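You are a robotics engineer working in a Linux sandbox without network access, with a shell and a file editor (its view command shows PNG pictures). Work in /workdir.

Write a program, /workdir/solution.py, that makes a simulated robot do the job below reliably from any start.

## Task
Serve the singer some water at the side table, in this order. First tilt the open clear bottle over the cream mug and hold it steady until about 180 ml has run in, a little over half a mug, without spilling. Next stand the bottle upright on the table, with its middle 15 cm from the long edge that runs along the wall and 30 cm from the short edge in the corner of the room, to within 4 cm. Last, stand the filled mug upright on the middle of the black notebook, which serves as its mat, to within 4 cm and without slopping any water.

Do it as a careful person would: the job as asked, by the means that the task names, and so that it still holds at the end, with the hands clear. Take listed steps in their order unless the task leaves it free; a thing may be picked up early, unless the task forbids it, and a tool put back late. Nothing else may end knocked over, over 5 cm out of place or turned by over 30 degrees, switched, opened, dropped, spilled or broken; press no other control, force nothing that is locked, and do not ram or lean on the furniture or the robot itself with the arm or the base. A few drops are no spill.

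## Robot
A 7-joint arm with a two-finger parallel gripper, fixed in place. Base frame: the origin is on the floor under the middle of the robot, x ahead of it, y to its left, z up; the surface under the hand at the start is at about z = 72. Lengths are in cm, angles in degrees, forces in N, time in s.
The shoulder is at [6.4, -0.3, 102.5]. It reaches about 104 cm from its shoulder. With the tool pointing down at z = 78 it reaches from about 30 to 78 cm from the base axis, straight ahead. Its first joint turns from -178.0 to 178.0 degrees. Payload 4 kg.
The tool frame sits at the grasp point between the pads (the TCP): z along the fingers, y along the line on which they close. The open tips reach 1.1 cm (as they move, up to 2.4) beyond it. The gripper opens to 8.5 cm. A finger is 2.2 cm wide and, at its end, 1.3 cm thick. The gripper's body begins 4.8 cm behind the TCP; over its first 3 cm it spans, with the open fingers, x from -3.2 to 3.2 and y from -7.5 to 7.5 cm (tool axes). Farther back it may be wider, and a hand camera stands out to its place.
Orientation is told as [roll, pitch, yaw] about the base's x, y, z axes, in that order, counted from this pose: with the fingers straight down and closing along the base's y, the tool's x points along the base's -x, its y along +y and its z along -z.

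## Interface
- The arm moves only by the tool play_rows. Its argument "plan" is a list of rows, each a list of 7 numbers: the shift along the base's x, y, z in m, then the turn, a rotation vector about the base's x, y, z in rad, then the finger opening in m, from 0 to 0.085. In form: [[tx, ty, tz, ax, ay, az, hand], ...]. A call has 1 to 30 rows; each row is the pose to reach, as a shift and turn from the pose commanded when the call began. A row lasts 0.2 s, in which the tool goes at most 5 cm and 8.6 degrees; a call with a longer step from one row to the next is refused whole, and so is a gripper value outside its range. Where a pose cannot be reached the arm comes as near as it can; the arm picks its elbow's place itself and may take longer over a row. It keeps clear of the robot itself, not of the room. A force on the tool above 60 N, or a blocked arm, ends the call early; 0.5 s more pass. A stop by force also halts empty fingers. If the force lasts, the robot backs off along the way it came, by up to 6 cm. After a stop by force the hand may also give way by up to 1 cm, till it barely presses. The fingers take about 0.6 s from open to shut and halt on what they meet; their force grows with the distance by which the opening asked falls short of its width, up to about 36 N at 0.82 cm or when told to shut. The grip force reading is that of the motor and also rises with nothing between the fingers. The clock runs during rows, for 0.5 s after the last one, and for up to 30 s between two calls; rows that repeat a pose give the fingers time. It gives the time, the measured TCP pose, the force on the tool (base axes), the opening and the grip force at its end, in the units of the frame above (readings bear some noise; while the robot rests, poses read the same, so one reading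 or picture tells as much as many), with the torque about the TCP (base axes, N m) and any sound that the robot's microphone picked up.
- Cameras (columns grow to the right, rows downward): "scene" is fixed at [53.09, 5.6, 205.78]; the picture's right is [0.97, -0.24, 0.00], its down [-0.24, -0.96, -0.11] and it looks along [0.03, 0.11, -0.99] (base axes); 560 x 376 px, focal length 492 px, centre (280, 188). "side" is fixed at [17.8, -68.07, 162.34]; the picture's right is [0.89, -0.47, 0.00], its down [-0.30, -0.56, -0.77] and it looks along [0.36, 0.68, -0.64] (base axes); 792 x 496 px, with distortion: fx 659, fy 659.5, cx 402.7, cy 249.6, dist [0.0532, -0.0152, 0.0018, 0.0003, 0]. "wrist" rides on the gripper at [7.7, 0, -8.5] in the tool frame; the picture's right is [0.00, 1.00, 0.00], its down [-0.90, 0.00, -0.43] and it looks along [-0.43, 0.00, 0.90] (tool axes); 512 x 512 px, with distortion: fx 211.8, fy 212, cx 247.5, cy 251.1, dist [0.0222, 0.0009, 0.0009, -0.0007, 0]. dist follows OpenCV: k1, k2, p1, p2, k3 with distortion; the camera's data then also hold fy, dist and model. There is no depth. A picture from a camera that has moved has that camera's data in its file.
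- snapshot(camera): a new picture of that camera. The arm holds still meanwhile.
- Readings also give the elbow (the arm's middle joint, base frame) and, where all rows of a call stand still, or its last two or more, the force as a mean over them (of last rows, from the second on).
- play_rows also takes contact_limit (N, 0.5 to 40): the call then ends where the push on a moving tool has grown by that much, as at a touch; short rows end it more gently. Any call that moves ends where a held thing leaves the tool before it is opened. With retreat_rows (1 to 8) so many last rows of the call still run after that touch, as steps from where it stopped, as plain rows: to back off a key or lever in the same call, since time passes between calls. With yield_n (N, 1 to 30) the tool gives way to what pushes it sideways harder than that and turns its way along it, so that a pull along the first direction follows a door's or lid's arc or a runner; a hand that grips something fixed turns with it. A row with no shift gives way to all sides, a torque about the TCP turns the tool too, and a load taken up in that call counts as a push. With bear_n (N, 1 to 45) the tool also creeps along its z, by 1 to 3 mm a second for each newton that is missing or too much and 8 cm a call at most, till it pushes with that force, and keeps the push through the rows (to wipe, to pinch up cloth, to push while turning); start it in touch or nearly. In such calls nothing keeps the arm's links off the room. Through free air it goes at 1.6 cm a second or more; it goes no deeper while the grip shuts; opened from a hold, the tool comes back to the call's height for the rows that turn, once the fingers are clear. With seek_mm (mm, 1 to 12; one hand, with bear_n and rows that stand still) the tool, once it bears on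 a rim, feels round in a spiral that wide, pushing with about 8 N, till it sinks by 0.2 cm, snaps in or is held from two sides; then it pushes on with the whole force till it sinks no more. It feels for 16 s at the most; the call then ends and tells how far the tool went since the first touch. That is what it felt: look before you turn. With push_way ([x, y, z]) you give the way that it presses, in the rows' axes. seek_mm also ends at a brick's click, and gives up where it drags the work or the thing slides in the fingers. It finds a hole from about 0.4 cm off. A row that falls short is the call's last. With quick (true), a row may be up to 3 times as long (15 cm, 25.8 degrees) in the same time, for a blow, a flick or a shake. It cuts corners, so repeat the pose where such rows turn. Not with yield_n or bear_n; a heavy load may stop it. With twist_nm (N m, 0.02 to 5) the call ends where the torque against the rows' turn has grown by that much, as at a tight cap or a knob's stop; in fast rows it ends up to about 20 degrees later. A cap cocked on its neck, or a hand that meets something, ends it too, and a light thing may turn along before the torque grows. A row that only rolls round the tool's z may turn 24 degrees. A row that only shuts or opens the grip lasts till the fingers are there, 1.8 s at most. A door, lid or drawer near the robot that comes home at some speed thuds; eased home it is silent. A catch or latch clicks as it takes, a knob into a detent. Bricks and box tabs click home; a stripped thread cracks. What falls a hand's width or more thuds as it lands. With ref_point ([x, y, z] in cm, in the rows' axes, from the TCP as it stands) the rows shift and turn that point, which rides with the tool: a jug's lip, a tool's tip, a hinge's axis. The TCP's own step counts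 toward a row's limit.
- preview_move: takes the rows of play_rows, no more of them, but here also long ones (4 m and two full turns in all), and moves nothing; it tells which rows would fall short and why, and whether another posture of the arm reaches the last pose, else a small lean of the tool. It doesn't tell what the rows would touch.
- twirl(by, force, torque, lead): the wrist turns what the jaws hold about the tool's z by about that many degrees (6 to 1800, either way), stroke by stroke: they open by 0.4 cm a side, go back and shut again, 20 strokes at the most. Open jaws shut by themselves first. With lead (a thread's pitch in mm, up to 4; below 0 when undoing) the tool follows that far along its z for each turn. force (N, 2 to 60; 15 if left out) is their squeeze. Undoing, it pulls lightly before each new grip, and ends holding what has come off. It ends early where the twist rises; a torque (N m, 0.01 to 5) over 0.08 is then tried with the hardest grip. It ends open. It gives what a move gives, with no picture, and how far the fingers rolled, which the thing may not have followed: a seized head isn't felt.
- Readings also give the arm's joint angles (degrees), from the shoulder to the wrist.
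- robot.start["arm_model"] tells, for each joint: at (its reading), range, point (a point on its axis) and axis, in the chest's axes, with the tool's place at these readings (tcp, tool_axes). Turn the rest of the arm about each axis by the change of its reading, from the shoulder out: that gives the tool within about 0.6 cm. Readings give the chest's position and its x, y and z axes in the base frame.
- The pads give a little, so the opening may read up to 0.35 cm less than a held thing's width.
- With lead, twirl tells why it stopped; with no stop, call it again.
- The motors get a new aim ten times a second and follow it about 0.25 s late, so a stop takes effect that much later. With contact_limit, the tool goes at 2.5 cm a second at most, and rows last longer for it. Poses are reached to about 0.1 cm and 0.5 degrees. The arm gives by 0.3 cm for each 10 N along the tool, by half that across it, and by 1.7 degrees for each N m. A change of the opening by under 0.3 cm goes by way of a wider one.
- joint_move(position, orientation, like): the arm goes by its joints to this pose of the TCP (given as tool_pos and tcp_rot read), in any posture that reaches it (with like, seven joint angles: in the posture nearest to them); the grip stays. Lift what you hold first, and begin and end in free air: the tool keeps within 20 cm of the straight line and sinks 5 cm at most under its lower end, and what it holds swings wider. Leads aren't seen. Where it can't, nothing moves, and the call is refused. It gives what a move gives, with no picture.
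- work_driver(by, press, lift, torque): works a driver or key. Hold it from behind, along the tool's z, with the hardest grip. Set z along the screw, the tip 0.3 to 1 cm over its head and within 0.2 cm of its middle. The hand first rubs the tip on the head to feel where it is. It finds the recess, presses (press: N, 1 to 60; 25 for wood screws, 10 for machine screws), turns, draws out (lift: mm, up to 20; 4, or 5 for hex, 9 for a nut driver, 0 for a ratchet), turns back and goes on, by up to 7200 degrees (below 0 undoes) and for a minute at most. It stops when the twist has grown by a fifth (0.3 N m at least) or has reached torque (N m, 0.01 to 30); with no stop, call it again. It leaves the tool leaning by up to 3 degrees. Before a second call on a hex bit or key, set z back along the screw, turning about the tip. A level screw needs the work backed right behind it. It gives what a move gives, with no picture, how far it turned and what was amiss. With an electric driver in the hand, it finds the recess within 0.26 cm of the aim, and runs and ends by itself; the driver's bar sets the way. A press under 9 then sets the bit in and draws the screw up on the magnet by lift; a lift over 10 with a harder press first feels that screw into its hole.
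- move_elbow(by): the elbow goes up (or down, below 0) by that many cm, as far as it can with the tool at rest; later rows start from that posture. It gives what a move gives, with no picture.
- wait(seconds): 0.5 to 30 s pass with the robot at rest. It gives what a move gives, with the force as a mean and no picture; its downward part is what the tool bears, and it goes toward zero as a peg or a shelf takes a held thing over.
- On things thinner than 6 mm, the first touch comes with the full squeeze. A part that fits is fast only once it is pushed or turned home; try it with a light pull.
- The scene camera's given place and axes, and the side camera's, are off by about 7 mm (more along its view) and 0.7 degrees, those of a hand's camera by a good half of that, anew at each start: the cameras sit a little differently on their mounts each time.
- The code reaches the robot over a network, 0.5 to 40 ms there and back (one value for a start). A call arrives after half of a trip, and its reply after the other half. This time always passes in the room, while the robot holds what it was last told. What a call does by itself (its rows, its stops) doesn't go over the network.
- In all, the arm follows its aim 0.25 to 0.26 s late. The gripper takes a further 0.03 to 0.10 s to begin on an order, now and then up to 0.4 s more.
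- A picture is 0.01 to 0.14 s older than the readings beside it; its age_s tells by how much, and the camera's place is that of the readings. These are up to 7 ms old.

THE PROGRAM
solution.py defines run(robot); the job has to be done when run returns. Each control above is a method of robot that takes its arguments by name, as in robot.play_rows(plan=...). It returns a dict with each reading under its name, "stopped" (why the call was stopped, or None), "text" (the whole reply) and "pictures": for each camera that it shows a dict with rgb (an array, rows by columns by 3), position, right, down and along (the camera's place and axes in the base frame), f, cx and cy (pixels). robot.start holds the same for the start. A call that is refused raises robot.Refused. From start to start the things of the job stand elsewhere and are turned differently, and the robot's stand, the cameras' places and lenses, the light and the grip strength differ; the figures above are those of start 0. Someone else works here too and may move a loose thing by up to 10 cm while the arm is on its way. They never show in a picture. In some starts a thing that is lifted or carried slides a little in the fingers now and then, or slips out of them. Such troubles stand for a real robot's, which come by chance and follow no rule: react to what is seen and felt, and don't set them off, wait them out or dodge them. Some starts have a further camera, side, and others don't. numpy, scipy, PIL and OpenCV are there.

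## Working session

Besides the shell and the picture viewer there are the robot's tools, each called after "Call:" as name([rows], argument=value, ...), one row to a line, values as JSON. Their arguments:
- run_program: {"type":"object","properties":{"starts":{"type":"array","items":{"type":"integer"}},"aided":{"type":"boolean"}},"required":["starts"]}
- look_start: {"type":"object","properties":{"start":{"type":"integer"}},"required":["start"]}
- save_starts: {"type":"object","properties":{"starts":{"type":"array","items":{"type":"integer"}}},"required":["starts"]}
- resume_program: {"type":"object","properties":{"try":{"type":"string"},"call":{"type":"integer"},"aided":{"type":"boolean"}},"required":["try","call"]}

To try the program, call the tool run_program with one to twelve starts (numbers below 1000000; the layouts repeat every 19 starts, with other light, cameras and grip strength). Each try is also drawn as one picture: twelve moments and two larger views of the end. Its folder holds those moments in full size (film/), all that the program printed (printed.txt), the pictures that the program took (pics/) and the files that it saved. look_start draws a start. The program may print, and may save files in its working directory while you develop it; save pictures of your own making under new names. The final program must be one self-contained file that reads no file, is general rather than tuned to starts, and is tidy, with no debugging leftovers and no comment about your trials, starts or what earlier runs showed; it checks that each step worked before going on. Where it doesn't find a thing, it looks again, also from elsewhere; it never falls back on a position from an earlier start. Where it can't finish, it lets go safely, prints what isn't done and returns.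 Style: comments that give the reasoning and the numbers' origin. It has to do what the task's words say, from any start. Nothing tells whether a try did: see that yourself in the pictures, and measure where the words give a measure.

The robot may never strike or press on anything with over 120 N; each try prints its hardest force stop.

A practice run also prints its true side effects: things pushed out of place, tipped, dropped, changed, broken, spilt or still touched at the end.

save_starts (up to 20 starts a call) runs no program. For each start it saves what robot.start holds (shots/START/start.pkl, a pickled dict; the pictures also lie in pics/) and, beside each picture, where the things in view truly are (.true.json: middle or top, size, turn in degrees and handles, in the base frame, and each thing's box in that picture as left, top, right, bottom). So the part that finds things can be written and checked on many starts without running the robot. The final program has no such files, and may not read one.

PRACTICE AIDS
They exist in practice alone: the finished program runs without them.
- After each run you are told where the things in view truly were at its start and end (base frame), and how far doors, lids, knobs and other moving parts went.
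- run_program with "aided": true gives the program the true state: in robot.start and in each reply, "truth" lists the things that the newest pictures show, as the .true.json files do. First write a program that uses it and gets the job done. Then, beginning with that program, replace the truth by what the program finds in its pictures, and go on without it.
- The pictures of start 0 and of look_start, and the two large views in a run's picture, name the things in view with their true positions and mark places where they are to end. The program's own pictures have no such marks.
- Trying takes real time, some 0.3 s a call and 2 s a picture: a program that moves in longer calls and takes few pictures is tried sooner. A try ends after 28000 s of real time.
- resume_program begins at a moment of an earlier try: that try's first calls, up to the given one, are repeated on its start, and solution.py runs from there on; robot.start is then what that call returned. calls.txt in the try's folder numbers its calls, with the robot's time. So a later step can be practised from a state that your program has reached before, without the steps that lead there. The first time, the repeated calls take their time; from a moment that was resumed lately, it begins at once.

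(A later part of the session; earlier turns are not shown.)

```bash
cd /workdir && cat src/a_head.py && cat src/c_vision.py
```

```text
"""Pour 180 ml from the bottle into the mug, stand the bottle on its spot, and
stand the mug on the notebook.

Lengths are in cm and forces in N.  Angles are in radians unless a name or a
comment says degrees.  Poses are 4x4 matrices in the base frame.
"""
from collections import namedtuple
from copy import copy
from itertools import product

import cv2
import numpy as np
from scipy.optimize import least_squares
from scipy.spatial.transform import Rotation

# ---------------------------------------------------------------- the task
POUR_ML = 180.0
SPOT = (30.0, 15.0)       # from the short edge in the corner, from the edge at the wall

# ------------------------------------------------- measured sizes of things
TABLE_Z, TABLE_LENGTH, TABLE_DEPTH = 72.0, 110.0, 46.0
WALL_GAP = (5.0, 4.0)     # free beyond the short edge and the long edge
BOTTLE_R, BOTTLE_H, LIP_R = 3.2, 21.3, 1.3
MUG_R, MUG_H = 3.9, 9.5
POT_R, POT_H = 4.0, 9.8
CAP_R, CAP_H = 1.6, 1.3
BOOK_SIZE, BOOK_H = (15.5, 21.0), 1.3
OPEN = 8.5


class Trouble(Exception):
    """A step cannot be done safely."""


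# ------------------------------------------------------------------ geometry
def unit(angle):
    """Level unit vectors with these headings."""
    return np.stack([np.cos(angle), np.sin(angle)], -1)


def heading(v):
    return np.arctan2(v[..., 1], v[..., 0])


def wrap(angle):
    return (angle + np.pi) % (2 * np.pi) - np.pi


def lifted(xy, z):
    """Points from level coordinates and heights."""
    xy, z = np.asarray(xy, float), np.asarray(z, float)
    return np.stack(np.broadcast_arrays(xy[..., 0], xy[..., 1], z), -1)


def pose(position=(0, 0, 0), turn=(0, 0, 0)):
    """Poses from positions and rotation vectors."""
    position, turn = np.broadcast_arrays(np.asarray(position, float), np.array(turn, float))
    out = np.zeros(position.shape[:-1] + (4, 4))
    out[..., :3, :3] = Rotation.from_rotvec(turn.reshape(-1, 3).copy()).as_matrix().reshape(
        position.shape + (3,))
    out[..., :3, 3] = position
    out[..., 3, 3] = 1
    return out


def upright(xy, z, yaw):
    """Pose of a thing that stands upright with the middle of its foot at xy, z."""
    return pose(lifted(xy, z), lifted((0, 0), yaw))


def hold(pitch, height):
    """The tool in the frame of an upright thing: on its axis at this height,
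    pointing along the thing's x and down by pitch, the hand camera on top."""
    pitch = np.asarray(pitch, float)
    forward = pose(lifted((0, 0), height), (pitch + np.pi / 2)[..., None] * [0, 1, 0])
    return forward @ pose(turn=(0, 0, np.pi))


def shifted(poses, by):
    out = poses.copy()
    out[..., :3, 3] += by
    return out


def apply(poses, points):
    """Points given in each pose's frame, in the base frame."""
    return points @ poses[..., :3, :3].swapaxes(-1, -2) + poses[..., None, :3, 3]


def turn_between(a, b):
    """Rotation vectors, in base axes, that turn poses a into poses b."""
    change = b[..., :3, :3] @ a[..., :3, :3].swapaxes(-1, -2)
    return Rotation.from_matrix(change.reshape(-1, 3, 3)).as_rotvec().reshape(change.shape[:-1])


class Table:
    """The table top: u runs from the corner along the wall, v away from the wall."""

    def __init__(self, corner, yaw):
        self.corner, self.yaw = np.asarray(corner, float), float(yaw)
        self.axes = np.array([unit(yaw), unit(yaw - np.pi / 2)])

    def uv(self, xy):
        return (np.asarray(xy)[..., :2] - self.corner) @ self.axes.T

    def xy(self, uv):
        return self.corner + np.asarray(uv) @ self.axes

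    def outside(self, xy):
        """Distance beyond the nearest edge, below 0 on the top."""
        half = np.array([TABLE_LENGTH, TABLE_DEPTH]) / 2
        return (np.abs(self.uv(xy) - half) - half).max(-1)


# A thing's place: the middle of its foot, and the heading of its handle or its short side.
Place = namedtuple("Place", "xy yaw", defaults=[None])


# ------------------------------------------------------------------- seeing
# Things are found by trying places for them.  Each thing has cues: pairs of points, of
# which the first must be paler, lighter or yellower in a picture than the second, such as
# just inside and just outside its outline.  Differences are indifferent to a camera's
# brightness and colour cast.  "Pale" is log(blue / red): the orange wood lies about 1 below
# all that is white, grey or black, and shadows hardly change it.
Cue = namedtuple("Cue", "shade more less full weight")   # full: the difference that scores 1


class View:
    """One picture, with its camera and the shades that the cues are read from."""

    def __init__(self, camera, picture):
        self.camera = camera
        self.position = np.array(picture["position"], float)
        self.axes = np.array([picture["right"], picture["down"], picture["along"]], float)
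        self.focal = np.array([picture["f"], picture.get("fy", picture["f"])])
        self.centre = np.array([picture["cx"], picture["cy"]])
        self.dist = picture.get("dist", np.zeros(5))
        smooth = cv2.GaussianBlur(np.asarray(picture["rgb"], np.float32), (0, 0), 0.7)
        red, green, blue = np.moveaxis(np.log(smooth + 8), -1, 0)
        # Wood and grey both have log(red / green) near 0.31 log(red / blue); yellow has less.
        self.shades = {"pale": blue - red, "light": green,
                       "yellow": 0.31 * (red - blue) - (red - green)}
        self.covered = np.zeros(red.shape, np.uint8)

    def project(self, points):
        """Pixels of these points; far outside the picture for points out of sight."""
        local = (points - self.position) @ self.axes.T
        x, y = np.moveaxis(local[..., :2] / np.maximum(local[..., 2:], 0.5), -1, 0)
        k1, k2, p1, p2, k3 = self.dist
        # The lens model only holds as far out as the picture's corners.
        r2 = np.minimum(x * x + y * y, 3.0)
        gain = 1 + r2 * (k1 + r2 * (k2 + r2 * k3))
        bent = np.stack([x * gain + 2 * p1 * x * y + p2 * (r2 + 2 * x * x),
                         y * gain + 2 * p2 * x * y + p1 * (r2 + 2 * y * y)], -1)
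        return np.where(local[..., 2:] > 0.5, bent * self.focal + self.centre, -1e4)

    def cover(self, points, margin=0):
        """Ignore the part of the picture within the hull of these points."""
        points = points[(points - self.position) @ self.axes[2] > 1]
        if len(points) > 2:
            hull = cv2.convexHull(np.clip(self.project(points), -5e3, 5e3).round().astype(np.int32))
            cv2.fillConvexPoly(self.covered, hull, 1)
            if margin:
                cv2.polylines(self.covered, [hull], True, 1, 2 * margin)

    def cover_balls(self, centres, radii):
        for centre, radius in zip(centres, radii):
            toward = (centre - self.position) / np.linalg.norm(centre - self.position)
            across = np.linalg.svd(toward[None])[2][1:]
            self.cover(centre + radius * unit(ROUND) @ across)

    def without(self, *hulls):
        """A copy in which these hulls are ignored as well."""
        other = copy(self)
        other.covered = self.covered.copy()
        for points in hulls:
            other.cover(points, margin=1)
        return other

    def read(self, shade, points):
        """The shade at points (places by points by 3); NaN where it cannot be seen."""
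        image = np.where(self.covered, np.float32("nan"), self.shades[shade])
        pixels = self.project(points).astype(np.float32)
        return cv2.remap(image, pixels, None, cv2.INTER_LINEAR, borderValue=np.nan)

    def match(self, cues):
        """For each place, how well the cues are met (1 at most), and what share is seen."""
        score = seen = 0.0
        for cue in cues:
            step = self.read(cue.shade, cue.more) - self.read(cue.shade, cue.less)
            score += cue.weight * np.nan_to_num(np.tanh(step / cue.full)).mean(1)
            seen += cue.weight * np.isfinite(step).mean(1)
        return score, seen


ROUND = np.radians(np.arange(7.5, 360, 15))


def circle(xy, radius, height, angles=ROUND):
    """For each place, points round an upright axis, at a height over the table."""
    return lifted(xy[:, None] + np.asarray(radius)[..., None] * unit(angles), TABLE_Z + height)


def outline(view, xy, radius, low, high, grow):
    """Points on the outline of an upright cylinder, grown by so much."""
    toward = view.position[:2] - xy
    # The side that faces the camera is bounded by the foot, the far side by the top.
    tangent = np.arccos(np.minimum(1, radius / (np.linalg.norm(toward, axis=1) + 1e-6)))[:, None]
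    ends = np.where(np.abs(ROUND - np.pi) < tangent, low - grow, high + grow)
    sides = np.tile(np.linspace(low, high, 7)[1:-1], (len(xy), 2))
    angles = np.hstack([np.tile(ROUND - np.pi, (len(xy), 1)), tangent * np.repeat([1, -1], 5)])
    return circle(xy, radius + grow, np.hstack([ends, sides]), angles + heading(toward)[:, None])


def solid_cue(view, xy, shade, radius, low, high, gap, full, weight):
    return Cue(shade, outline(view, xy, radius, low, high, -gap),
               outline(view, xy, radius, low, high, gap), full, weight)


def ring_cues(xy, shade, radius, height, gap, full, weight):
    """A thin ring against what lies within and without it."""
    return [Cue(shade, circle(xy, radius, height), circle(xy, radius + side, height + rise),
                full, weight / 2) for side, rise in ((gap, 0), (-gap, 0))]


MUG_RIM_R = 3.68
LABEL_TOP = 11.2
NECK_RING = (1.5, 19.1)    # radius and height of the yellow ring


def mug_cues(view, xy, yaw, gap):
    return [solid_cue(view, xy, "pale", MUG_R, 0, MUG_H, gap, 0.4, 0.55),
            *ring_cues(xy, "light", MUG_RIM_R, MUG_H, gap + 0.25, 0.3, 0.45)]


def bottle_cues(view, xy, yaw, gap):
    """The clear top hardly shows, but the water, the label and the neck's ring do."""
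    return [solid_cue(view, xy, "pale", BOTTLE_R - 0.1, 0, LABEL_TOP, gap, 0.3, 0.6),
            *ring_cues(xy, "yellow", *NECK_RING, gap + 0.3, 0.1, 0.4)]


def pot_cues(view, xy, yaw, gap):
    """The mesh shows the wood through it, but its floor and its rim are black."""
    return [solid_cue(view, xy, "pale", POT_R - 0.1, 0, 0.6, gap, 0.4, 0.3),
            solid_cue(view, xy, "light", POT_R - 0.1, 0, 0.6, gap, -0.4, 0.3),
            *ring_cues(xy, "light", POT_R - 0.15, POT_H - 0.15, gap + 0.25, -0.3, 0.4)]


def cap_cues(view, xy, yaw, gap):
    return [solid_cue(view, xy, "yellow", CAP_R, 0, CAP_H, min(gap, 0.7), 0.2, 1.0)]


def placed(xy, yaw, points):
    """For each place, points that are given in the frame of a thing on the table."""
    return apply(upright(xy, TABLE_Z, yaw), np.asarray(points, float))


def book_cues(view, xy, yaw, gap):
    def border(grow, share=1.0):
        x, y = np.array(BOOK_SIZE) / 2 * share + grow
        along = np.linspace(-0.85, 0.85, 7)
        return placed(xy, yaw, [p for k in along for p in (
            (x, k * y, 1), (-x, k * y, 1), (k * x, y, 1), (k * x, -y, 1))])
    return [Cue("pale", border(-gap), border(gap), 0.4, 0.5),
            Cue("pale", border(0, 0.6), border(2.0), 0.4, 0.25),
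            Cue("light", border(-1.5), border(1.5), -0.3, 0.25)]


HANDLE_LINE = [(4.8, 0, 8.3), (5.6, 0, 8.2), (6.3, 0, 7.7), (6.9, 0, 6.8), (7.2, 0, 5.6),
               (7.0, 0, 4.3), (6.4, 0, 3.3), (5.5, 0, 2.5)]


def handle_cues(view, xy, yaw, gap):
    line = placed(xy, yaw, HANDLE_LINE)
    return [Cue(shade, line, placed(xy, yaw + side, HANDLE_LINE), 0.4, weight)
            for side in (-0.45, 0.45) for shade, weight in (("pale", 0.3), ("light", 0.2))]


def table_cues(view, corner, yaw, gap):
    """The two edges that meet in the corner have the grey walls behind them."""
    def edges(inward):
        return placed(corner, yaw, [(u, -inward, 0) for u in np.linspace(6, 104, 20)]
                      + [(inward, -v, 0) for v in np.linspace(5, 42, 12)])
    return [Cue("pale", edges(-gap), edges(gap), 0.4, 1.0)]


CUES = {"mug": mug_cues, "bottle": bottle_cues, "pot": pot_cues, "cap": cap_cues,
        "book": book_cues, "handle": handle_cues, "table": table_cues}


def support(name, views, xy, yaw, gap):
    """Summed over the views, each place's score and the share of it that is seen."""
    xy, yaw = np.atleast_2d(xy), np.broadcast_to(0.0 if yaw is None else yaw, len(np.atleast_2d(xy)))
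    return np.sum([view.match(CUES[name](view, xy, yaw, gap)) for view in views], 0)


def grid(*axes):
    return np.stack(np.meshgrid(*axes, indexing="ij"), -1).reshape(-1, len(axes))


def refine(name, views, place, gaps=(1.0, 0.5, 0.25, 0.12)):
    """Search ever finer round a place.  Round things have no yaw to search."""
    xy, yaw = place.xy, place.yaw or 0.0
    lever = {"book": 10, "table": 60}.get(name)
    for gap in gaps:
        steps = np.linspace(-1.5, 1.5, 7) * gap
        tries = grid(steps, steps, steps / lever if lever else [0]) + [*xy, yaw]
        *xy, yaw = tries[support(name, views, tries[:, :2], tries[:, 2], max(gap, 0.2))[0].argmax()]
    return Place(np.array(xy), yaw if lever else place.yaw)


def find_table(views, rough=None):
    if rough is None:
        # The robot stands somewhere before the table's free long side, at any heading.
        tries = grid(np.arange(-10, 121, 4.0), np.arange(54, 103, 4.0), np.radians(range(0, 360, 4)))
        corners = -(tries[:, :1] * unit(tries[:, 2]) + tries[:, 1:2] * unit(tries[:, 2] - np.pi / 2))
        score = np.concatenate([support("table", views, corners[part], tries[part, 2], 3.5)[0]
                                for part in np.array_split(np.arange(len(tries)), 8)])
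        rough = Table(corners[score.argmax()], tries[score.argmax(), 2])
    return Table(*refine("table", views, Place(rough.corner, rough.yaw), (3, 2, 1, 0.5, 0.25)))


def search(name, views, xy, count):
    """The best few distinct places among these, refined: (score, seen, place) for each."""
    if name == "book":
        yaws = np.radians(np.arange(0, 180, 12))
        scores = np.array([support(name, views, xy, yaw, 1.5)[0] for yaw in yaws])
        score, yaw = scores.max(0), yaws[scores.argmax(0)]
    else:
        score, yaw = support(name, views, xy, None, 0.7)[0], [None] * len(xy)
    found = []
    for _ in range(count):
        i = score.argmax()
        place = refine(name, views, Place(xy[i], yaw[i]))
        found.append((*support(name, views, *place, 0.5)[:, 0], place))
        score[np.linalg.norm(xy - xy[i], axis=1) < 4] = -np.inf
    return sorted(found, key=lambda entry: -entry[0])


def handle_yaw(views, xy):
    """The heading of the mug's handle, and how clearly it shows."""
    yaws = np.radians(np.arange(0, 360, 3))
    score = support("handle", views, np.tile(xy, (len(yaws), 1)), yaws, 0)[0]
    score = np.convolve(np.r_[score[-2:], score, score[:2]], np.ones(5) / 5, "valid")
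    return yaws[score.argmax()], score.max()


def hull_points(name, foot):
    """Points whose hull is the opaque part of a thing with its foot at this pose."""
    if name == "book":
        x, y = np.array(BOOK_SIZE) / 2
        return apply(foot, grid([-x, x], [-y, y], [0, BOOK_H]))
    radius, height = {"mug": (MUG_R, MUG_H), "bottle": (BOTTLE_R, LABEL_TOP),
                      "pot": (POT_R, POT_H), "cap": (CAP_R, CAP_H)}[name]
    return apply(foot, np.vstack([lifted(radius * unit(ROUND), z) for z in (0, height)]))


def camera_shift(views, tool):
    """How far the hand camera sits from its nominal place, in tool axes.  It is read off
    the open pads, which are dark in every picture while the background changes."""
    view = views[-1].without()
    view.covered[:] = 0
    view.shades = {"light": np.max([v.shades["light"] for v in views], 0)}
    y, tip = OPEN / 2 + 0.02, 1.1

    def edges(grow):
        # The pad is a box 2.2 wide and 0.7 thick.  Its tip and its lower inner edge show.
        half = ([(1.1 + grow, y + k, tip + grow) for k in np.linspace(0.15, 0.55, 5)]
                + [(k, y - grow, tip + grow) for k in np.linspace(-0.8, 0.8, 6)]
                + [(-1.1 - grow, y - grow, k) for k in np.linspace(-1.8, 0.7, 7)])
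        return np.vstack([half, np.multiply(half, (1, -1, 1))])

    shift = np.zeros(3)
    for gap in (0.2, 0.1, 0.05, 0.025, 0.012):
        tries = shift + grid(*[np.linspace(-4, 4, 9) * gap] * 3)
        outside, inside = (apply(tool, edges(side * max(gap, 0.06)) - tries[:, None])
                           for side in (1, -1))
        shift = tries[view.match([Cue("light", outside, inside, 0.7, 1.0)])[0].argmax()]
    return shift


def cover_robot(view, arm, q, opening):
    """Ignore the parts of a picture that the robot itself fills."""
    tool, points, _ = arm.forward(q[None])
    tool = tool[0]
    if view.camera == "wrist":
        y = opening / 2
        for side in (1, -1):
            pad = grid([-1.1, 1.1], [y, y + 1.3], [-2.7, 1.1 + (OPEN - opening) / 4])
            links = np.vstack([grid([-2, 2], [y, 7.5], [-3]), grid([-2, 2], [1, 7.5], [-7])])
            for part in (pad, links):
                view.cover(apply(tool, part * (1, side, 1)), margin=5)
        view.cover(apply(tool, grid([-3.2, 3.2], [-3, 3], [-7, -4.8])), margin=5)
    else:
        balls = np.vstack([HAND, finger_balls(opening)])
        view.cover_balls(apply(tool, balls[:, :3]), balls[:, 3] + 1)
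    centres, radii = arm_balls(points)
    view.cover_balls(centres[0], radii + 1)
    (x0, y0), (x1, y1), top = PLATE
    view.cover(grid([x0, x1], [y0, y1], [top - 6, top]), margin=3)
    for x, y, radius, height in STAND:
        view.cover(grid([x - radius, x + radius], [y - radius, y + radius], [top, min(height, 170)]))
```

```bash
cd /workdir && cat src/b_motion.py src/exec_part.py
```

```text
# ------------------------------------------------------------ the arm's model
SHOULDER_XY = np.array([6.0, 0.0])
TOOL_DOWN = np.diag([-1.0, 1.0, -1.0])    # tool axes at roll = pitch = yaw = 0


class Arm:
    """Kinematics from the robot's own arm model, for many postures at once."""

    def __init__(self, start):
        model, chest = start["arm_model"], np.array(start["chest position"])
        self.at = np.radians(model["at"])
        self.low, self.high = np.radians(model["range"]).T
        self.points = np.array(model["point"] + [model["tcp"]]) + chest
        self.axes = np.array(model["axis"])
        self.axes /= np.linalg.norm(self.axes, axis=1, keepdims=True)
        self.tool_axes = np.array(model["tool_axes"]).T
        self.skew = np.array([np.cross(np.eye(3), axis) for axis in self.axes])

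    def forward(self, q):
        """Tool poses, points on the joints, and the joints' axes."""
        change = (q - self.at)[..., None, None]
        turn, point = np.eye(3), np.tile(self.points[0], (len(q), 1))
        points, axes = np.empty((2, len(q), 7, 3))
        for i, skew in enumerate(self.skew):
            points[:, i], axes[:, i] = point, turn @ self.axes[i]
            turn = turn @ (np.eye(3) + np.sin(change[:, i]) * skew
                           + (1 - np.cos(change[:, i])) * (skew @ skew))
            point = point + turn @ (self.points[i + 1] - self.points[i])
        tool = np.tile(np.eye(4), (len(q), 1, 1))
        tool[:, :3, :3], tool[:, :3, 3] = turn @ self.tool_axes, point
        return tool, points, axes

    def approach(self, q, goal, steps):
        """Steps of least joint motion toward the goals.  The robot's controller
        moves the same way, so this also foretells where the elbow will go."""
        for _ in range(steps):
            tool, points, axes = self.forward(q)
            lever = (tool[:, None, :3, 3] - points) / 100
            rates = np.concatenate([np.cross(axes, lever), axes], -1)
            miss = np.c_[(goal - tool)[:, :3, 3] / 100, turn_between(tool, goal)]
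            gram = rates.swapaxes(1, 2) @ rates + 2e-5 * np.eye(6)
            step = (rates @ np.linalg.solve(gram, miss[..., None]))[..., 0]
            step /= np.maximum(1, np.abs(step).max(1, keepdims=True) / 0.6)
            q = np.clip(q + step, self.low, self.high)
        return q

    def postures(self, goals, each):
        """Several elbow-up postures for every goal; also which goal each belongs to."""
        which = np.repeat(np.arange(len(goals)), each)
        spread = np.random.default_rng(0).uniform(-1, 1, (len(which), 7))
        q = np.radians([0, 35, 0, 90, 0, 30, 0] + spread * [50, 35, 90, 30, 90, 70, 90])
        wrist = apply(goals[which], np.array([[0, 0, -31.0]]))[:, 0, :2]
        q[:, 0] += heading(wrist - SHOULDER_XY)
        q = self.approach(q, goals[which], 16)
        reached = pose_error(self.forward(q)[0], goals[which]) < 0.05
        return q[reached], which[reached]


def pose_error(a, b):
    """How far points within 10 cm of the tool lie apart."""
    return (np.linalg.norm((a - b)[..., :3, 3], axis=-1)
            + 7 * np.linalg.norm((a - b)[..., :3, :3], axis=(-1, -2)))


# Spheres (x, y, z, radius) that cover the hand, in the tool frame, measured in side views.
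HAND = np.array([
    (1.7, 0, -6.5, 1.9), (-1.7, 0, -6.5, 1.9), (0, 0, -9, 3.9), (0, 0, -13, 4.3),
    (0, 0, -17.5, 4.5), (0, 0, -22, 4.5),
    (0, 5.8, -8.3, 2.0), (0, -5.8, -8.3, 2.0),                          # outer links, which
    (0, 6.0, -5.3, 1.8), (0, -6.0, -5.3, 1.8),                          # stay wide in a grip
    (8.4, 0, -9.8, 2.3), (5.6, 2.6, -14, 2.7), (5.6, -2.6, -14, 2.7),   # cameras
    (-4.3, 0, -9.5, 2.9)])                                              # plug box
# The same for things in their own frame.
BOTTLE_BALLS = np.array([(0, 0, 2, 3.7), (0, 0, 6, 3.4), (0, 0, 9.5, 3.4), (0, 0, 13, 3.2),
                         (0, 0, 16, 2.4), (0, 0, 18.5, 1.7), (0, 0, 20.2, 1.6)])
MUG_BALLS = np.array([(0, 0, 2.2, 4.4), (0, 0, 7.3, 4.4)])
HANDLE_BALL = np.array([5.8, 0, 5.5, 2.4])
# The robot's stand: its plate (x, y ranges and top), and the arm's foot and the mast
# as columns (x, y, radius, top).
PLATE = (np.array([-10.5, -13.0]), np.array([17.0, 20.0]), 74.2)
STAND = np.array([(6, 0, 6.5, 108), (-6, 17, 3, 200)])


def finger_balls(opening):
    half = opening / 2
    return np.array([(0, side * y, z, r) for side in (1, -1) for y, z, r in
                     [(half + 0.65, 0.3, 1.3), (half + 0.65, -1.8, 1.3), (half + 1.0, -4.2, 1.9)]])


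def arm_balls(points):
    """Spheres over the upper arm, elbow, forearm and wrist."""
    shoulder, elbow, wrist = points[:, 1], points[:, 3], points[:, 5]
    centres = ([shoulder + (elbow - shoulder) * k for k in (0.4, 0.6, 0.8, 1.0)]
               + [elbow + (wrist - elbow) * k for k in (0.25, 0.5, 0.75, 1.0)]
               + [(wrist + points[:, 6]) / 2])
    return np.stack(centres, 1), np.array([5.5, 5.5, 7, 8, 6.5, 5.5, 6.5, 6.5, 4.5])


def columns(name, place):
    """Upright cylinders (x, y, radius, top) that cover a thing on the table."""
    parts = {"bottle": [(0, BOTTLE_R, 14), (0, 2.5, 17), (0, 1.7, BOTTLE_H)],
             "mug": [(0, MUG_R, MUG_H)], "handle": [(4.7, 0.8, 9), (5.8, 0.8, 9), (6.9, 0.8, 8.3)],
             "pot": [(0, POT_R, POT_H)], "cap": [(0, CAP_R, CAP_H)]}.get(name, [])
    return [(*(place.xy + out * unit(place.yaw or 0.0)), radius, TABLE_Z + top)
            for out, radius, top in parts]


def column_gap(centres, radii, posts):
    """Least gap between each set of spheres and these columns."""
    gap = np.full(len(centres), 50.0)
    for x, y, radius, top in posts:
        side = np.hypot(centres[..., 0] - x, centres[..., 1] - y) - radius
        gap = np.minimum(gap, (corner_distance(side, centres[..., 2] - top) - radii).min(1))
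    return gap


def corner_distance(side, above):
    return np.where((side > 0) & (above > 0), np.hypot(side, above), np.maximum(side, above))


# One stretch of motion.  path(s) gives the tool poses for s from 0 to 1; load gives the
# spheres of what is carried, in the tool frame; target names the thing that is being
# grasped or let go, which the fingers may come near.
Leg = namedtuple("Leg", "path steps opening load target", defaults=[OPEN, None, None])
# Plans under comparison: the arm's posture, the cost so far, and each plan's choices.
Plans = namedtuple("Plans", "q cost choices")
UNSAFE = 1000.0


def risk(slack, comfortable):
    """Cost of a margin: none if it is comfortable, 10 when used up, UNSAFE beyond."""
    return 10 * np.maximum(0, 1 - slack / comfortable) ** 2 + UNSAFE * (slack < 0)


class Room:
    """What the arm has to keep clear of.  things maps names to places."""

    def __init__(self, arm, table, things):
        self.arm, self.table, self.things = arm, table, things

    def changed(self, **places):
        """The room with things stood elsewhere, or taken up (None)."""
        things = {**self.things, **places}
        return Room(self.arm, self.table, {k: v for k, v in things.items() if v is not None})

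    def posts(self, without=None):
        named = dict(self.things)
        if "mug" in named and named["mug"].yaw is not None:
            named["handle"] = named["mug"]
        return [c for name, place in named.items() if name != without
                for c in columns(name, place)]

    def wall_gap(self, centres, radii):
        return ((self.table.uv(centres) + WALL_GAP).min(-1) - radii).min(1)

    def top_gap(self, centres, radii):
        """Gap to the table, with the notebook's height on it, and to the stand's plate."""
        low, high, top = PLATE
        beside = np.maximum(low - centres[..., :2], centres[..., :2] - high).max(-1)
        table = corner_distance(self.table.outside(centres), centres[..., 2] - TABLE_Z - BOOK_H)
        return (np.minimum(table, corner_distance(beside, centres[..., 2] - top)) - radii).min(1)

    def posture_risk(self, q, tool, points, opening=OPEN, load=None, target=None):
        """The margins allow for what is known of each part's place: the hand's to
        under 1 cm, the elbow's and forearm's to about 2 cm."""
        limit = np.minimum(q - self.arm.low, self.arm.high - q).min(1)
        cost = risk(np.degrees(limit) - 3, 22)

        centres, radii = arm_balls(points)
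        gap = np.minimum.reduce([
            self.wall_gap(centres, radii), self.top_gap(centres, radii),
            column_gap(centres, radii, self.posts() + [STAND[1]]),
            column_gap(centres[:, -3:], radii[-3:], STAND[:1])])
        cost += risk(gap - 2, 7)

        balls = np.vstack([HAND, finger_balls(opening)])
        centres, radii = apply(tool, balls[:, :3]), balls[:, 3]
        gap = np.minimum.reduce([
            self.wall_gap(centres, radii), self.top_gap(centres, radii) + 1,
            column_gap(centres, radii, self.posts(target) + list(STAND))])
        cost += risk(gap - 0.5, 3)
        if target:
            body = slice(len(HAND))
            gap = column_gap(centres[:, body], radii[body], columns(target, self.things[target]))
            cost += risk(gap, 0.3)

        if load is not None:
            centres, radii = apply(tool, load[..., :3]), load[..., 3]
            gap = np.minimum(self.wall_gap(centres, radii),
                             column_gap(centres, radii, self.posts() + list(STAND)))
            cost += risk(gap + 0.3, 2.5)
        return cost

    def follow(self, q, legs):
        """Postures after these legs, and the legs' cost."""
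        cost = np.zeros(len(q))
        for leg in legs:
            risks = []
            for s in np.linspace(0, 1, leg.steps + 1):
                goal, before = leg.path(s), q
                q = self.arm.approach(q, goal, 2)
                tool, points, _ = self.arm.forward(q)
                stride = np.linalg.norm(q - before, axis=1)
                # Long strides of the joints mean that a singular posture is near.
                cost += 0.5 * stride + 20 * np.maximum(0, stride - 0.35)
                risks.append(self.posture_risk(q, tool, points, *leg[2:])
                             + UNSAFE * (pose_error(tool, goal) > 0.5))
            cost += (np.max(risks, 0) + np.mean(risks, 0)) / 2
        return q, cost

    def joint_path_cost(self, begin, end):
        """Cost of going straight in joint space, with an open, empty hand."""
        begin, end = np.broadcast_arrays(np.atleast_2d(begin), end)
        count = int(np.abs(end - begin).max() / 0.1) + 2
        q = np.linspace(begin, end, count + 1)[1:].reshape(-1, 7)
        tool, points, _ = self.arm.forward(q)
        risks = self.posture_risk(q, tool, points).reshape(count, -1)
        return risks.max(0) + np.linalg.norm(end - begin, axis=1)

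    def route(self, begin, end):
        """Postures that lead safely from one posture to another, and their cost."""
        direct = self.joint_path_cost(begin, end)[0]
        if direct < np.linalg.norm(end - begin) + 4:
            return [end], direct
        rng = np.random.default_rng(0)
        via = begin + rng.uniform(0.2, 0.8, (250, 1)) * (end - begin) + rng.normal(0, 0.5, (250, 7))
        via = np.clip(via, self.arm.low, self.arm.high)
        cost = self.joint_path_cost(begin, via) + self.joint_path_cost(via, end)
        return ([end], direct) if direct <= cost.min() else ([via[cost.argmin()], end], cost.min())


# -------------------------------------------------------------------- paths
def straight(a, b):
    shift, turn = (b - a)[..., :3, 3], turn_between(a, b)

    def path(s):
        out = shifted(a, s * shift)
        out[..., :3, :3] = pose(turn=s * turn)[..., :3, :3] @ a[..., :3, :3]
        return out
    return path


def carry_legs(foot, grip, xy, z, turn, height, bulge, opening, load):
    """Raise an upright thing to a height, take it over to xy while turning it about
    the vertical, on a curve that bulges away from the shoulder, and bring it to z."""
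    begin, yaw = foot[..., :2, 3], heading(foot[..., :2, 0])
    outward = unit(heading((begin + xy) / 2 - SHOULDER_XY)) * bulge[..., None]

    def over(s):
        return upright(begin + s * (xy - begin) + 4 * s * (1 - s) * outward,
                       height, yaw + s * turn) @ grip

    end = upright(xy, z, yaw + turn) @ grip
    return [Leg(straight(foot @ grip, over(0)), 3, opening, load),
            Leg(over, 12, opening, load),
            Leg(straight(over(1), end), 3, opening, load)]


def way_in(grasp, back, up):
    """Poses before a grasp: one near it, and one above that to look from."""
    forward = unit(heading(np.cross(grasp[..., :3, 1], (0, 0, -1))))
    near = shifted(grasp, lifted(-forward * np.asarray(back)[..., None], up))
    return near, shifted(near, (0, 0, 8))


def leave_legs(name, grasp, back, up):
    near, above = way_in(grasp, back, up)
    return [Leg(straight(grasp, near), 4, target=name), Leg(straight(near, above), 2)]


BOTTLE_GRIP_HEIGHT = 9.0      # on the label, where the wall is smooth and straight
BOTTLE_WAY_IN = (8.0, 4.0)    # back and up: the finger tips end 3.5 cm short of the bottle
LAST_TILT = np.radians(97)


def pour_foot(mug, yaw, side, tilt):
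    """The bottle's pose at this tilt.  yaw is its heading while upright, and side the
    direction of the tilt from that heading."""
    toward = unit(yaw + side)
    # The lip stays 1.2 cm short of the mug's middle, since the stream curves forward, and
    # 2.2 cm over the rim.  While the bottle is still steep, it stays back and higher, so
    # that its foot clears the mug and the table.
    back = 1.2 + 11 * np.maximum(0, 1 - tilt / np.radians(65)) ** 2
    foot_clear = 3.5 + BOTTLE_H * np.cos(tilt) + (BOTTLE_R - LIP_R) * np.sin(tilt)
    lip = lifted(mug - back * toward, TABLE_Z + np.logaddexp(MUG_H + 2.2, foot_clear))
    leaning = pose(lip, lifted(unit(yaw + side + np.pi / 2) * tilt, 0)) @ upright((0, 0), 0, yaw)
    return leaning @ pose(-lifted(LIP_R * unit(side), BOTTLE_H))


def tilt_path(mug, yaw, side, grip, begin, end):
    return lambda s: pour_foot(mug, yaw, side, begin + s * (end - begin)) @ grip


def in_tool(grip, balls):
    """A held thing's spheres in the tool frame."""
    centres = apply(np.linalg.inv(grip), balls[..., :3])
    return np.concatenate([centres, np.broadcast_to(balls[..., 3:], centres[..., :1].shape)], -1)


def mug_grip_height(pitch):
    """As deep as the palm allows, which begins 4.8 cm behind the grasp point."""
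    return MUG_H - np.minimum(2.8, (4.1 - MUG_R * np.cos(pitch)) / np.sin(pitch))


def mug_way_in(pitch):
    return 9 * np.cos(pitch), 8 * np.sin(pitch)


# ----------------------------------------------------------------- planning
# Every step offers a few choices.  All are simulated from the best plans so far, so that
# a grasp is chosen with the steps after it in mind.
def branch(plans, **options):
    """Every plan with every combination of the options."""
    grid = np.array(list(product(*options.values())), float)
    parent = np.repeat(np.arange(len(plans.q)), len(grid))
    out = subset(plans, parent)
    out.choices.update(zip(options, np.tile(grid, (len(plans.q), 1)).T))
    return out


def subset(plans, index):
    return Plans(plans.q[index], plans.cost[index],
                 {key: value[index] for key, value in plans.choices.items()})


def best(plans, count, *kinds):
    """The cheapest safe plans, at most two that agree in the named choices."""
    order = [i for i in np.argsort(plans.cost) if plans.cost[i] < UNSAFE / 2]
    if not order:
        raise Trouble("no safe way was found")
    kept, seen = [], []
    for i in order:
        kind = [plans.choices[key][i] for key in kinds]
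        if len(kept) < count and (not kinds or seen.count(kind) < 2):
            kept.append(i)
            seen.append(kind)
    return subset(plans, kept)


def advance(room, plans, legs, extra=0.0):
    q, cost = room.follow(plans.q, legs)
    return Plans(q, plans.cost + cost + extra, plans.choices)


def plan_grasp(room, name, q_now):
    """Grasps of the bottle or the mug, each with its posture and its way in."""
    place = room.things[name]
    pitches = np.radians([8, 18] if name == "bottle" else [90, 75, 60, 45, 33])
    pitch, yaw = np.array(list(product(pitches, np.radians(np.arange(0, 360, 10))))).T
    height = BOTTLE_GRIP_HEIGHT if name == "bottle" else mug_grip_height(pitch)
    foot, grip = upright(place.xy, TABLE_Z, yaw), hold(pitch, height)
    q, which = room.arm.postures(foot @ grip, 8)
    pitch, yaw, foot, grip = pitch[which], yaw[which], foot[which], grip[which]

    way = BOTTLE_WAY_IN if name == "bottle" else mug_way_in(pitch)
    q_above, cost = room.follow(q, leave_legs(name, foot @ grip, *way))
    cost += 0.5 * np.linalg.norm(q_above - q_now, axis=1)
    # A high elbow has the most room to swing either way.
    cost += 0.08 * (145 - room.arm.forward(q)[1][:, 3, 2])
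    if name == "mug":
        # Steep grasps reach deepest, and the handle should be far from both pads.
        cost += 3 * np.cos(pitch) ** 2 + 4 * np.sin(yaw - place.yaw) ** 4
    choices = dict(pitch=pitch, yaw=yaw, foot=foot, grip=grip, q_above=q_above)
    return best(Plans(q, cost, choices), 24, "pitch", "yaw")


def plan_view(room, xy, distance, q_now, facing=None):
    """A posture from which the hand camera sees this point from above, in the part of its
    picture that the fingers leave free; if it can, while it faces this way."""
    pitch, yaw = np.array(list(product(np.radians([50, 65, 80]),
                                       np.radians(np.arange(-90, 91, 15))))).T
    yaw += heading(xy - SHOULDER_XY)
    # That part lies straight along the tool's z from the camera, which is at x = 7.7, z = -8.5.
    goals = upright(xy, TABLE_Z, yaw) @ hold(pitch, 0) @ pose((-7.7, 0, 8.5 - distance))
    q, which = room.arm.postures(goals, 6)
    cost = room.posture_risk(q, *room.arm.forward(q)[:2]) + np.linalg.norm(q - q_now, axis=1)
    cost += 4 * np.cos(pitch[which]) + 0.08 * (145 - room.arm.forward(q)[1][:, 3, 2])
    if facing is not None:
        cost += 4 * wrap(yaw[which] - facing) ** 2
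    return best(Plans(q, cost, {}), 1).q[0]


def bottle_carry(plans, xy, z, step):
    c = plans.choices
    return carry_legs(c["foot"], c["grip"], xy, z, c[step + "_turn"], c[step + "_height"],
                      c[step + "_bulge"], 2 * BOTTLE_R, in_tool(c["grip"], BOTTLE_BALLS))


def swing(plans, xy):
    """The turn that keeps the arm's shape while the held thing goes to xy."""
    return wrap(heading(xy - SHOULDER_XY) - heading(plans.choices["foot"][:, :2, 3] - SHOULDER_XY))


CARRY_HEIGHTS = TABLE_Z + np.array([4.5, 13.0, 24.5])   # over the notebook, the mug, the bottle


def plan_pour(room, plans):
    """Carry the bottle to the mug's side, tilt it and right it again."""
    mug = room.things["mug"].xy
    plans = branch(plans, pour_turn=np.radians(np.arange(-100, 101, 20)),
                   side=np.radians([-90, -45, 0, 45, 90]))
    c = plans.choices
    c["pour_turn"] += swing(plans, mug)
    c["pour_yaw"] = heading(c["foot"][:, :2, 0]) + c["pour_turn"]

    def tilt_leg(plans):
        c = plans.choices
        return Leg(tilt_path(mug, c["pour_yaw"], c["side"], c["grip"], 0, LAST_TILT), 10,
                   2 * BOTTLE_R, in_tool(c["grip"], BOTTLE_BALLS))

    # The tilt is tried first, from a rough posture, to weed out most choices cheaply.
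    rough = room.arm.approach(plans.q, tilt_leg(plans).path(0), 8)
    cost = room.follow(rough, [tilt_leg(plans)])[1] + np.abs(c["pour_turn"])
    trial = Plans(plans.q, plans.cost + cost, {**c, "before": plans.cost})
    plans = best(trial, 60, "pour_yaw", "side")

    plans = branch(Plans(plans.q, plans.choices["before"], plans.choices),
                   pour_height=CARRY_HEIGHTS[:2], pour_bulge=[-8, 0, 8])
    c = plans.choices
    beside = pour_foot(mug, c["pour_yaw"], c["side"], 0)
    c["pour_height"] = np.maximum(c["pour_height"], beside[:, 2, 3])
    plans = advance(room, plans, bottle_carry(plans, beside[:, :2, 3], beside[:, 2, 3], "pour"),
                    0.1 * (c["pour_height"] - TABLE_Z) + 0.05 * np.abs(c["pour_bulge"]))
    cost = plans.cost + room.follow(plans.q, [tilt_leg(plans)])[1]
    return best(Plans(plans.q, cost, {**c, "foot": beside}), 16, "pour_yaw", "side")


def set_down_legs(name, plans, xy, z):
    """The legs that take the held thing to its goal."""
    c = plans.choices
    if name == "bottle":
        return bottle_carry(plans, xy, z, "put")
    handle = lifted(HANDLE_BALL[0] * unit(c["handle"]), HANDLE_BALL[2])
    handle = np.c_[handle, np.full(len(handle), HANDLE_BALL[3])]
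    balls = np.concatenate([np.tile(MUG_BALLS, (len(handle), 1, 1)), handle[:, None]], 1)
    return carry_legs(c["foot"], c["grip"], xy, z, c["put_turn"], c["put_height"],
                      c["put_bulge"], 2 * MUG_R, in_tool(c["grip"], balls))


def plan_set_down(room, name, plans, xy, z):
    """Carry the held thing to xy, stand it at height z, and draw the hand away."""
    plans = branch(plans, put_turn=np.radians(np.arange(-100, 101, 20)),
                   put_height=CARRY_HEIGHTS[:2] if name == "bottle" else CARRY_HEIGHTS,
                   put_bulge=[-10, 0, 10])
    c = plans.choices
    c["put_turn"] += swing(plans, xy)
    legs = set_down_legs(name, plans, xy, z)
    plans = advance(room, plans, legs,
                    0.1 * (c["put_height"] - TABLE_Z) + 0.05 * np.abs(c["put_bulge"]))
    way = BOTTLE_WAY_IN if name == "bottle" else mug_way_in(c["pitch"])
    # The handle keeps its place relative to the hand, so the way in shows it to be clear.
    after = room.changed(**{name: Place(xy)})
    return best(advance(after, plans, leave_legs(name, legs[-1].path(1), *way)), 8)


# ------------------------------------------------------------------- moving
class Hand:
    """The robot's controls, in terms of poses and paths."""

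    def __init__(self, robot):
        self.robot, self.state, self.opening = robot, robot.start, OPEN

    @property
    def tool(self):
        turn = Rotation.from_euler("xyz", self.state["tcp_rot"], degrees=True)
        out = pose(self.state["tool_pos"])
        out[:3, :3] = turn.as_matrix() @ TOOL_DOWN
        return out

    @property
    def q(self):
        return np.radians(self.state["joint angles"])

    def play(self, poses, **options):
        """One row per pose.  Rows count from the measured pose, so errors don't add up."""
        now = self.tool
        rows = np.c_[(poses - now)[:, :3, 3] / 100, turn_between(now, poses),
                     np.full(len(poses), self.opening / 100)]
        self.state = self.robot.play_rows(plan=rows.tolist(), **options)
        return self.state

    def glide(self, path, speed=14.0, degrees_a_second=25.0):
        """Follow a path from rest to rest, gently enough for open water."""
        marks = np.array([path(s).reshape(4, 4) for s in np.linspace(0, 1, 13)])
        length = np.linalg.norm(np.diff(marks[:, :3, 3], axis=0), axis=1).max() * 12
        angle = np.degrees(np.linalg.norm(turn_between(marks[:-1], marks[1:]), axis=1).max()) * 12
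        if length < 0.05 and angle < 0.1:
            return
        rows = 5 * max(length / speed, angle / degrees_a_second, np.sqrt(length / 5), 0.6)
        calls = int(np.ceil(rows / 30))
        ease = (1 - np.cos(np.linspace(0, np.pi, int(np.ceil(rows / calls)) + 1)[1:])) / 2
        for call in range(calls):
            poses = np.array([path((call + s) / calls).reshape(4, 4) for s in ease])
            self.play(poses)
            if self.state["stopped"] or pose_error(self.tool, poses[-1]) > 1.0:
                raise Trouble(f"a move fell short ({self.state['stopped'] or 'out of reach'})")

    def move_to(self, goal, **pace):
        self.glide(straight(self.tool, goal.reshape(4, 4)), **pace)

    def take_posture(self, arm, q):
        goal = arm.forward(q[None])[0][0]
        angles = Rotation.from_matrix(goal[:3, :3] @ TOOL_DOWN).as_euler("xyz", degrees=True)
        self.state = self.robot.joint_move(position=goal[:3, 3].tolist(),
                                           orientation=angles.tolist(),
                                           like=np.degrees(q).tolist())

    def set_opening(self, opening):
        self.opening = opening
        self.play(np.array([self.tool] * 3))

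    def weight(self, seconds):
        """The downward force on the tool, as a mean over this time."""
        self.state = self.robot.wait(seconds=seconds)
        return -self.state["mean force"][2]
```

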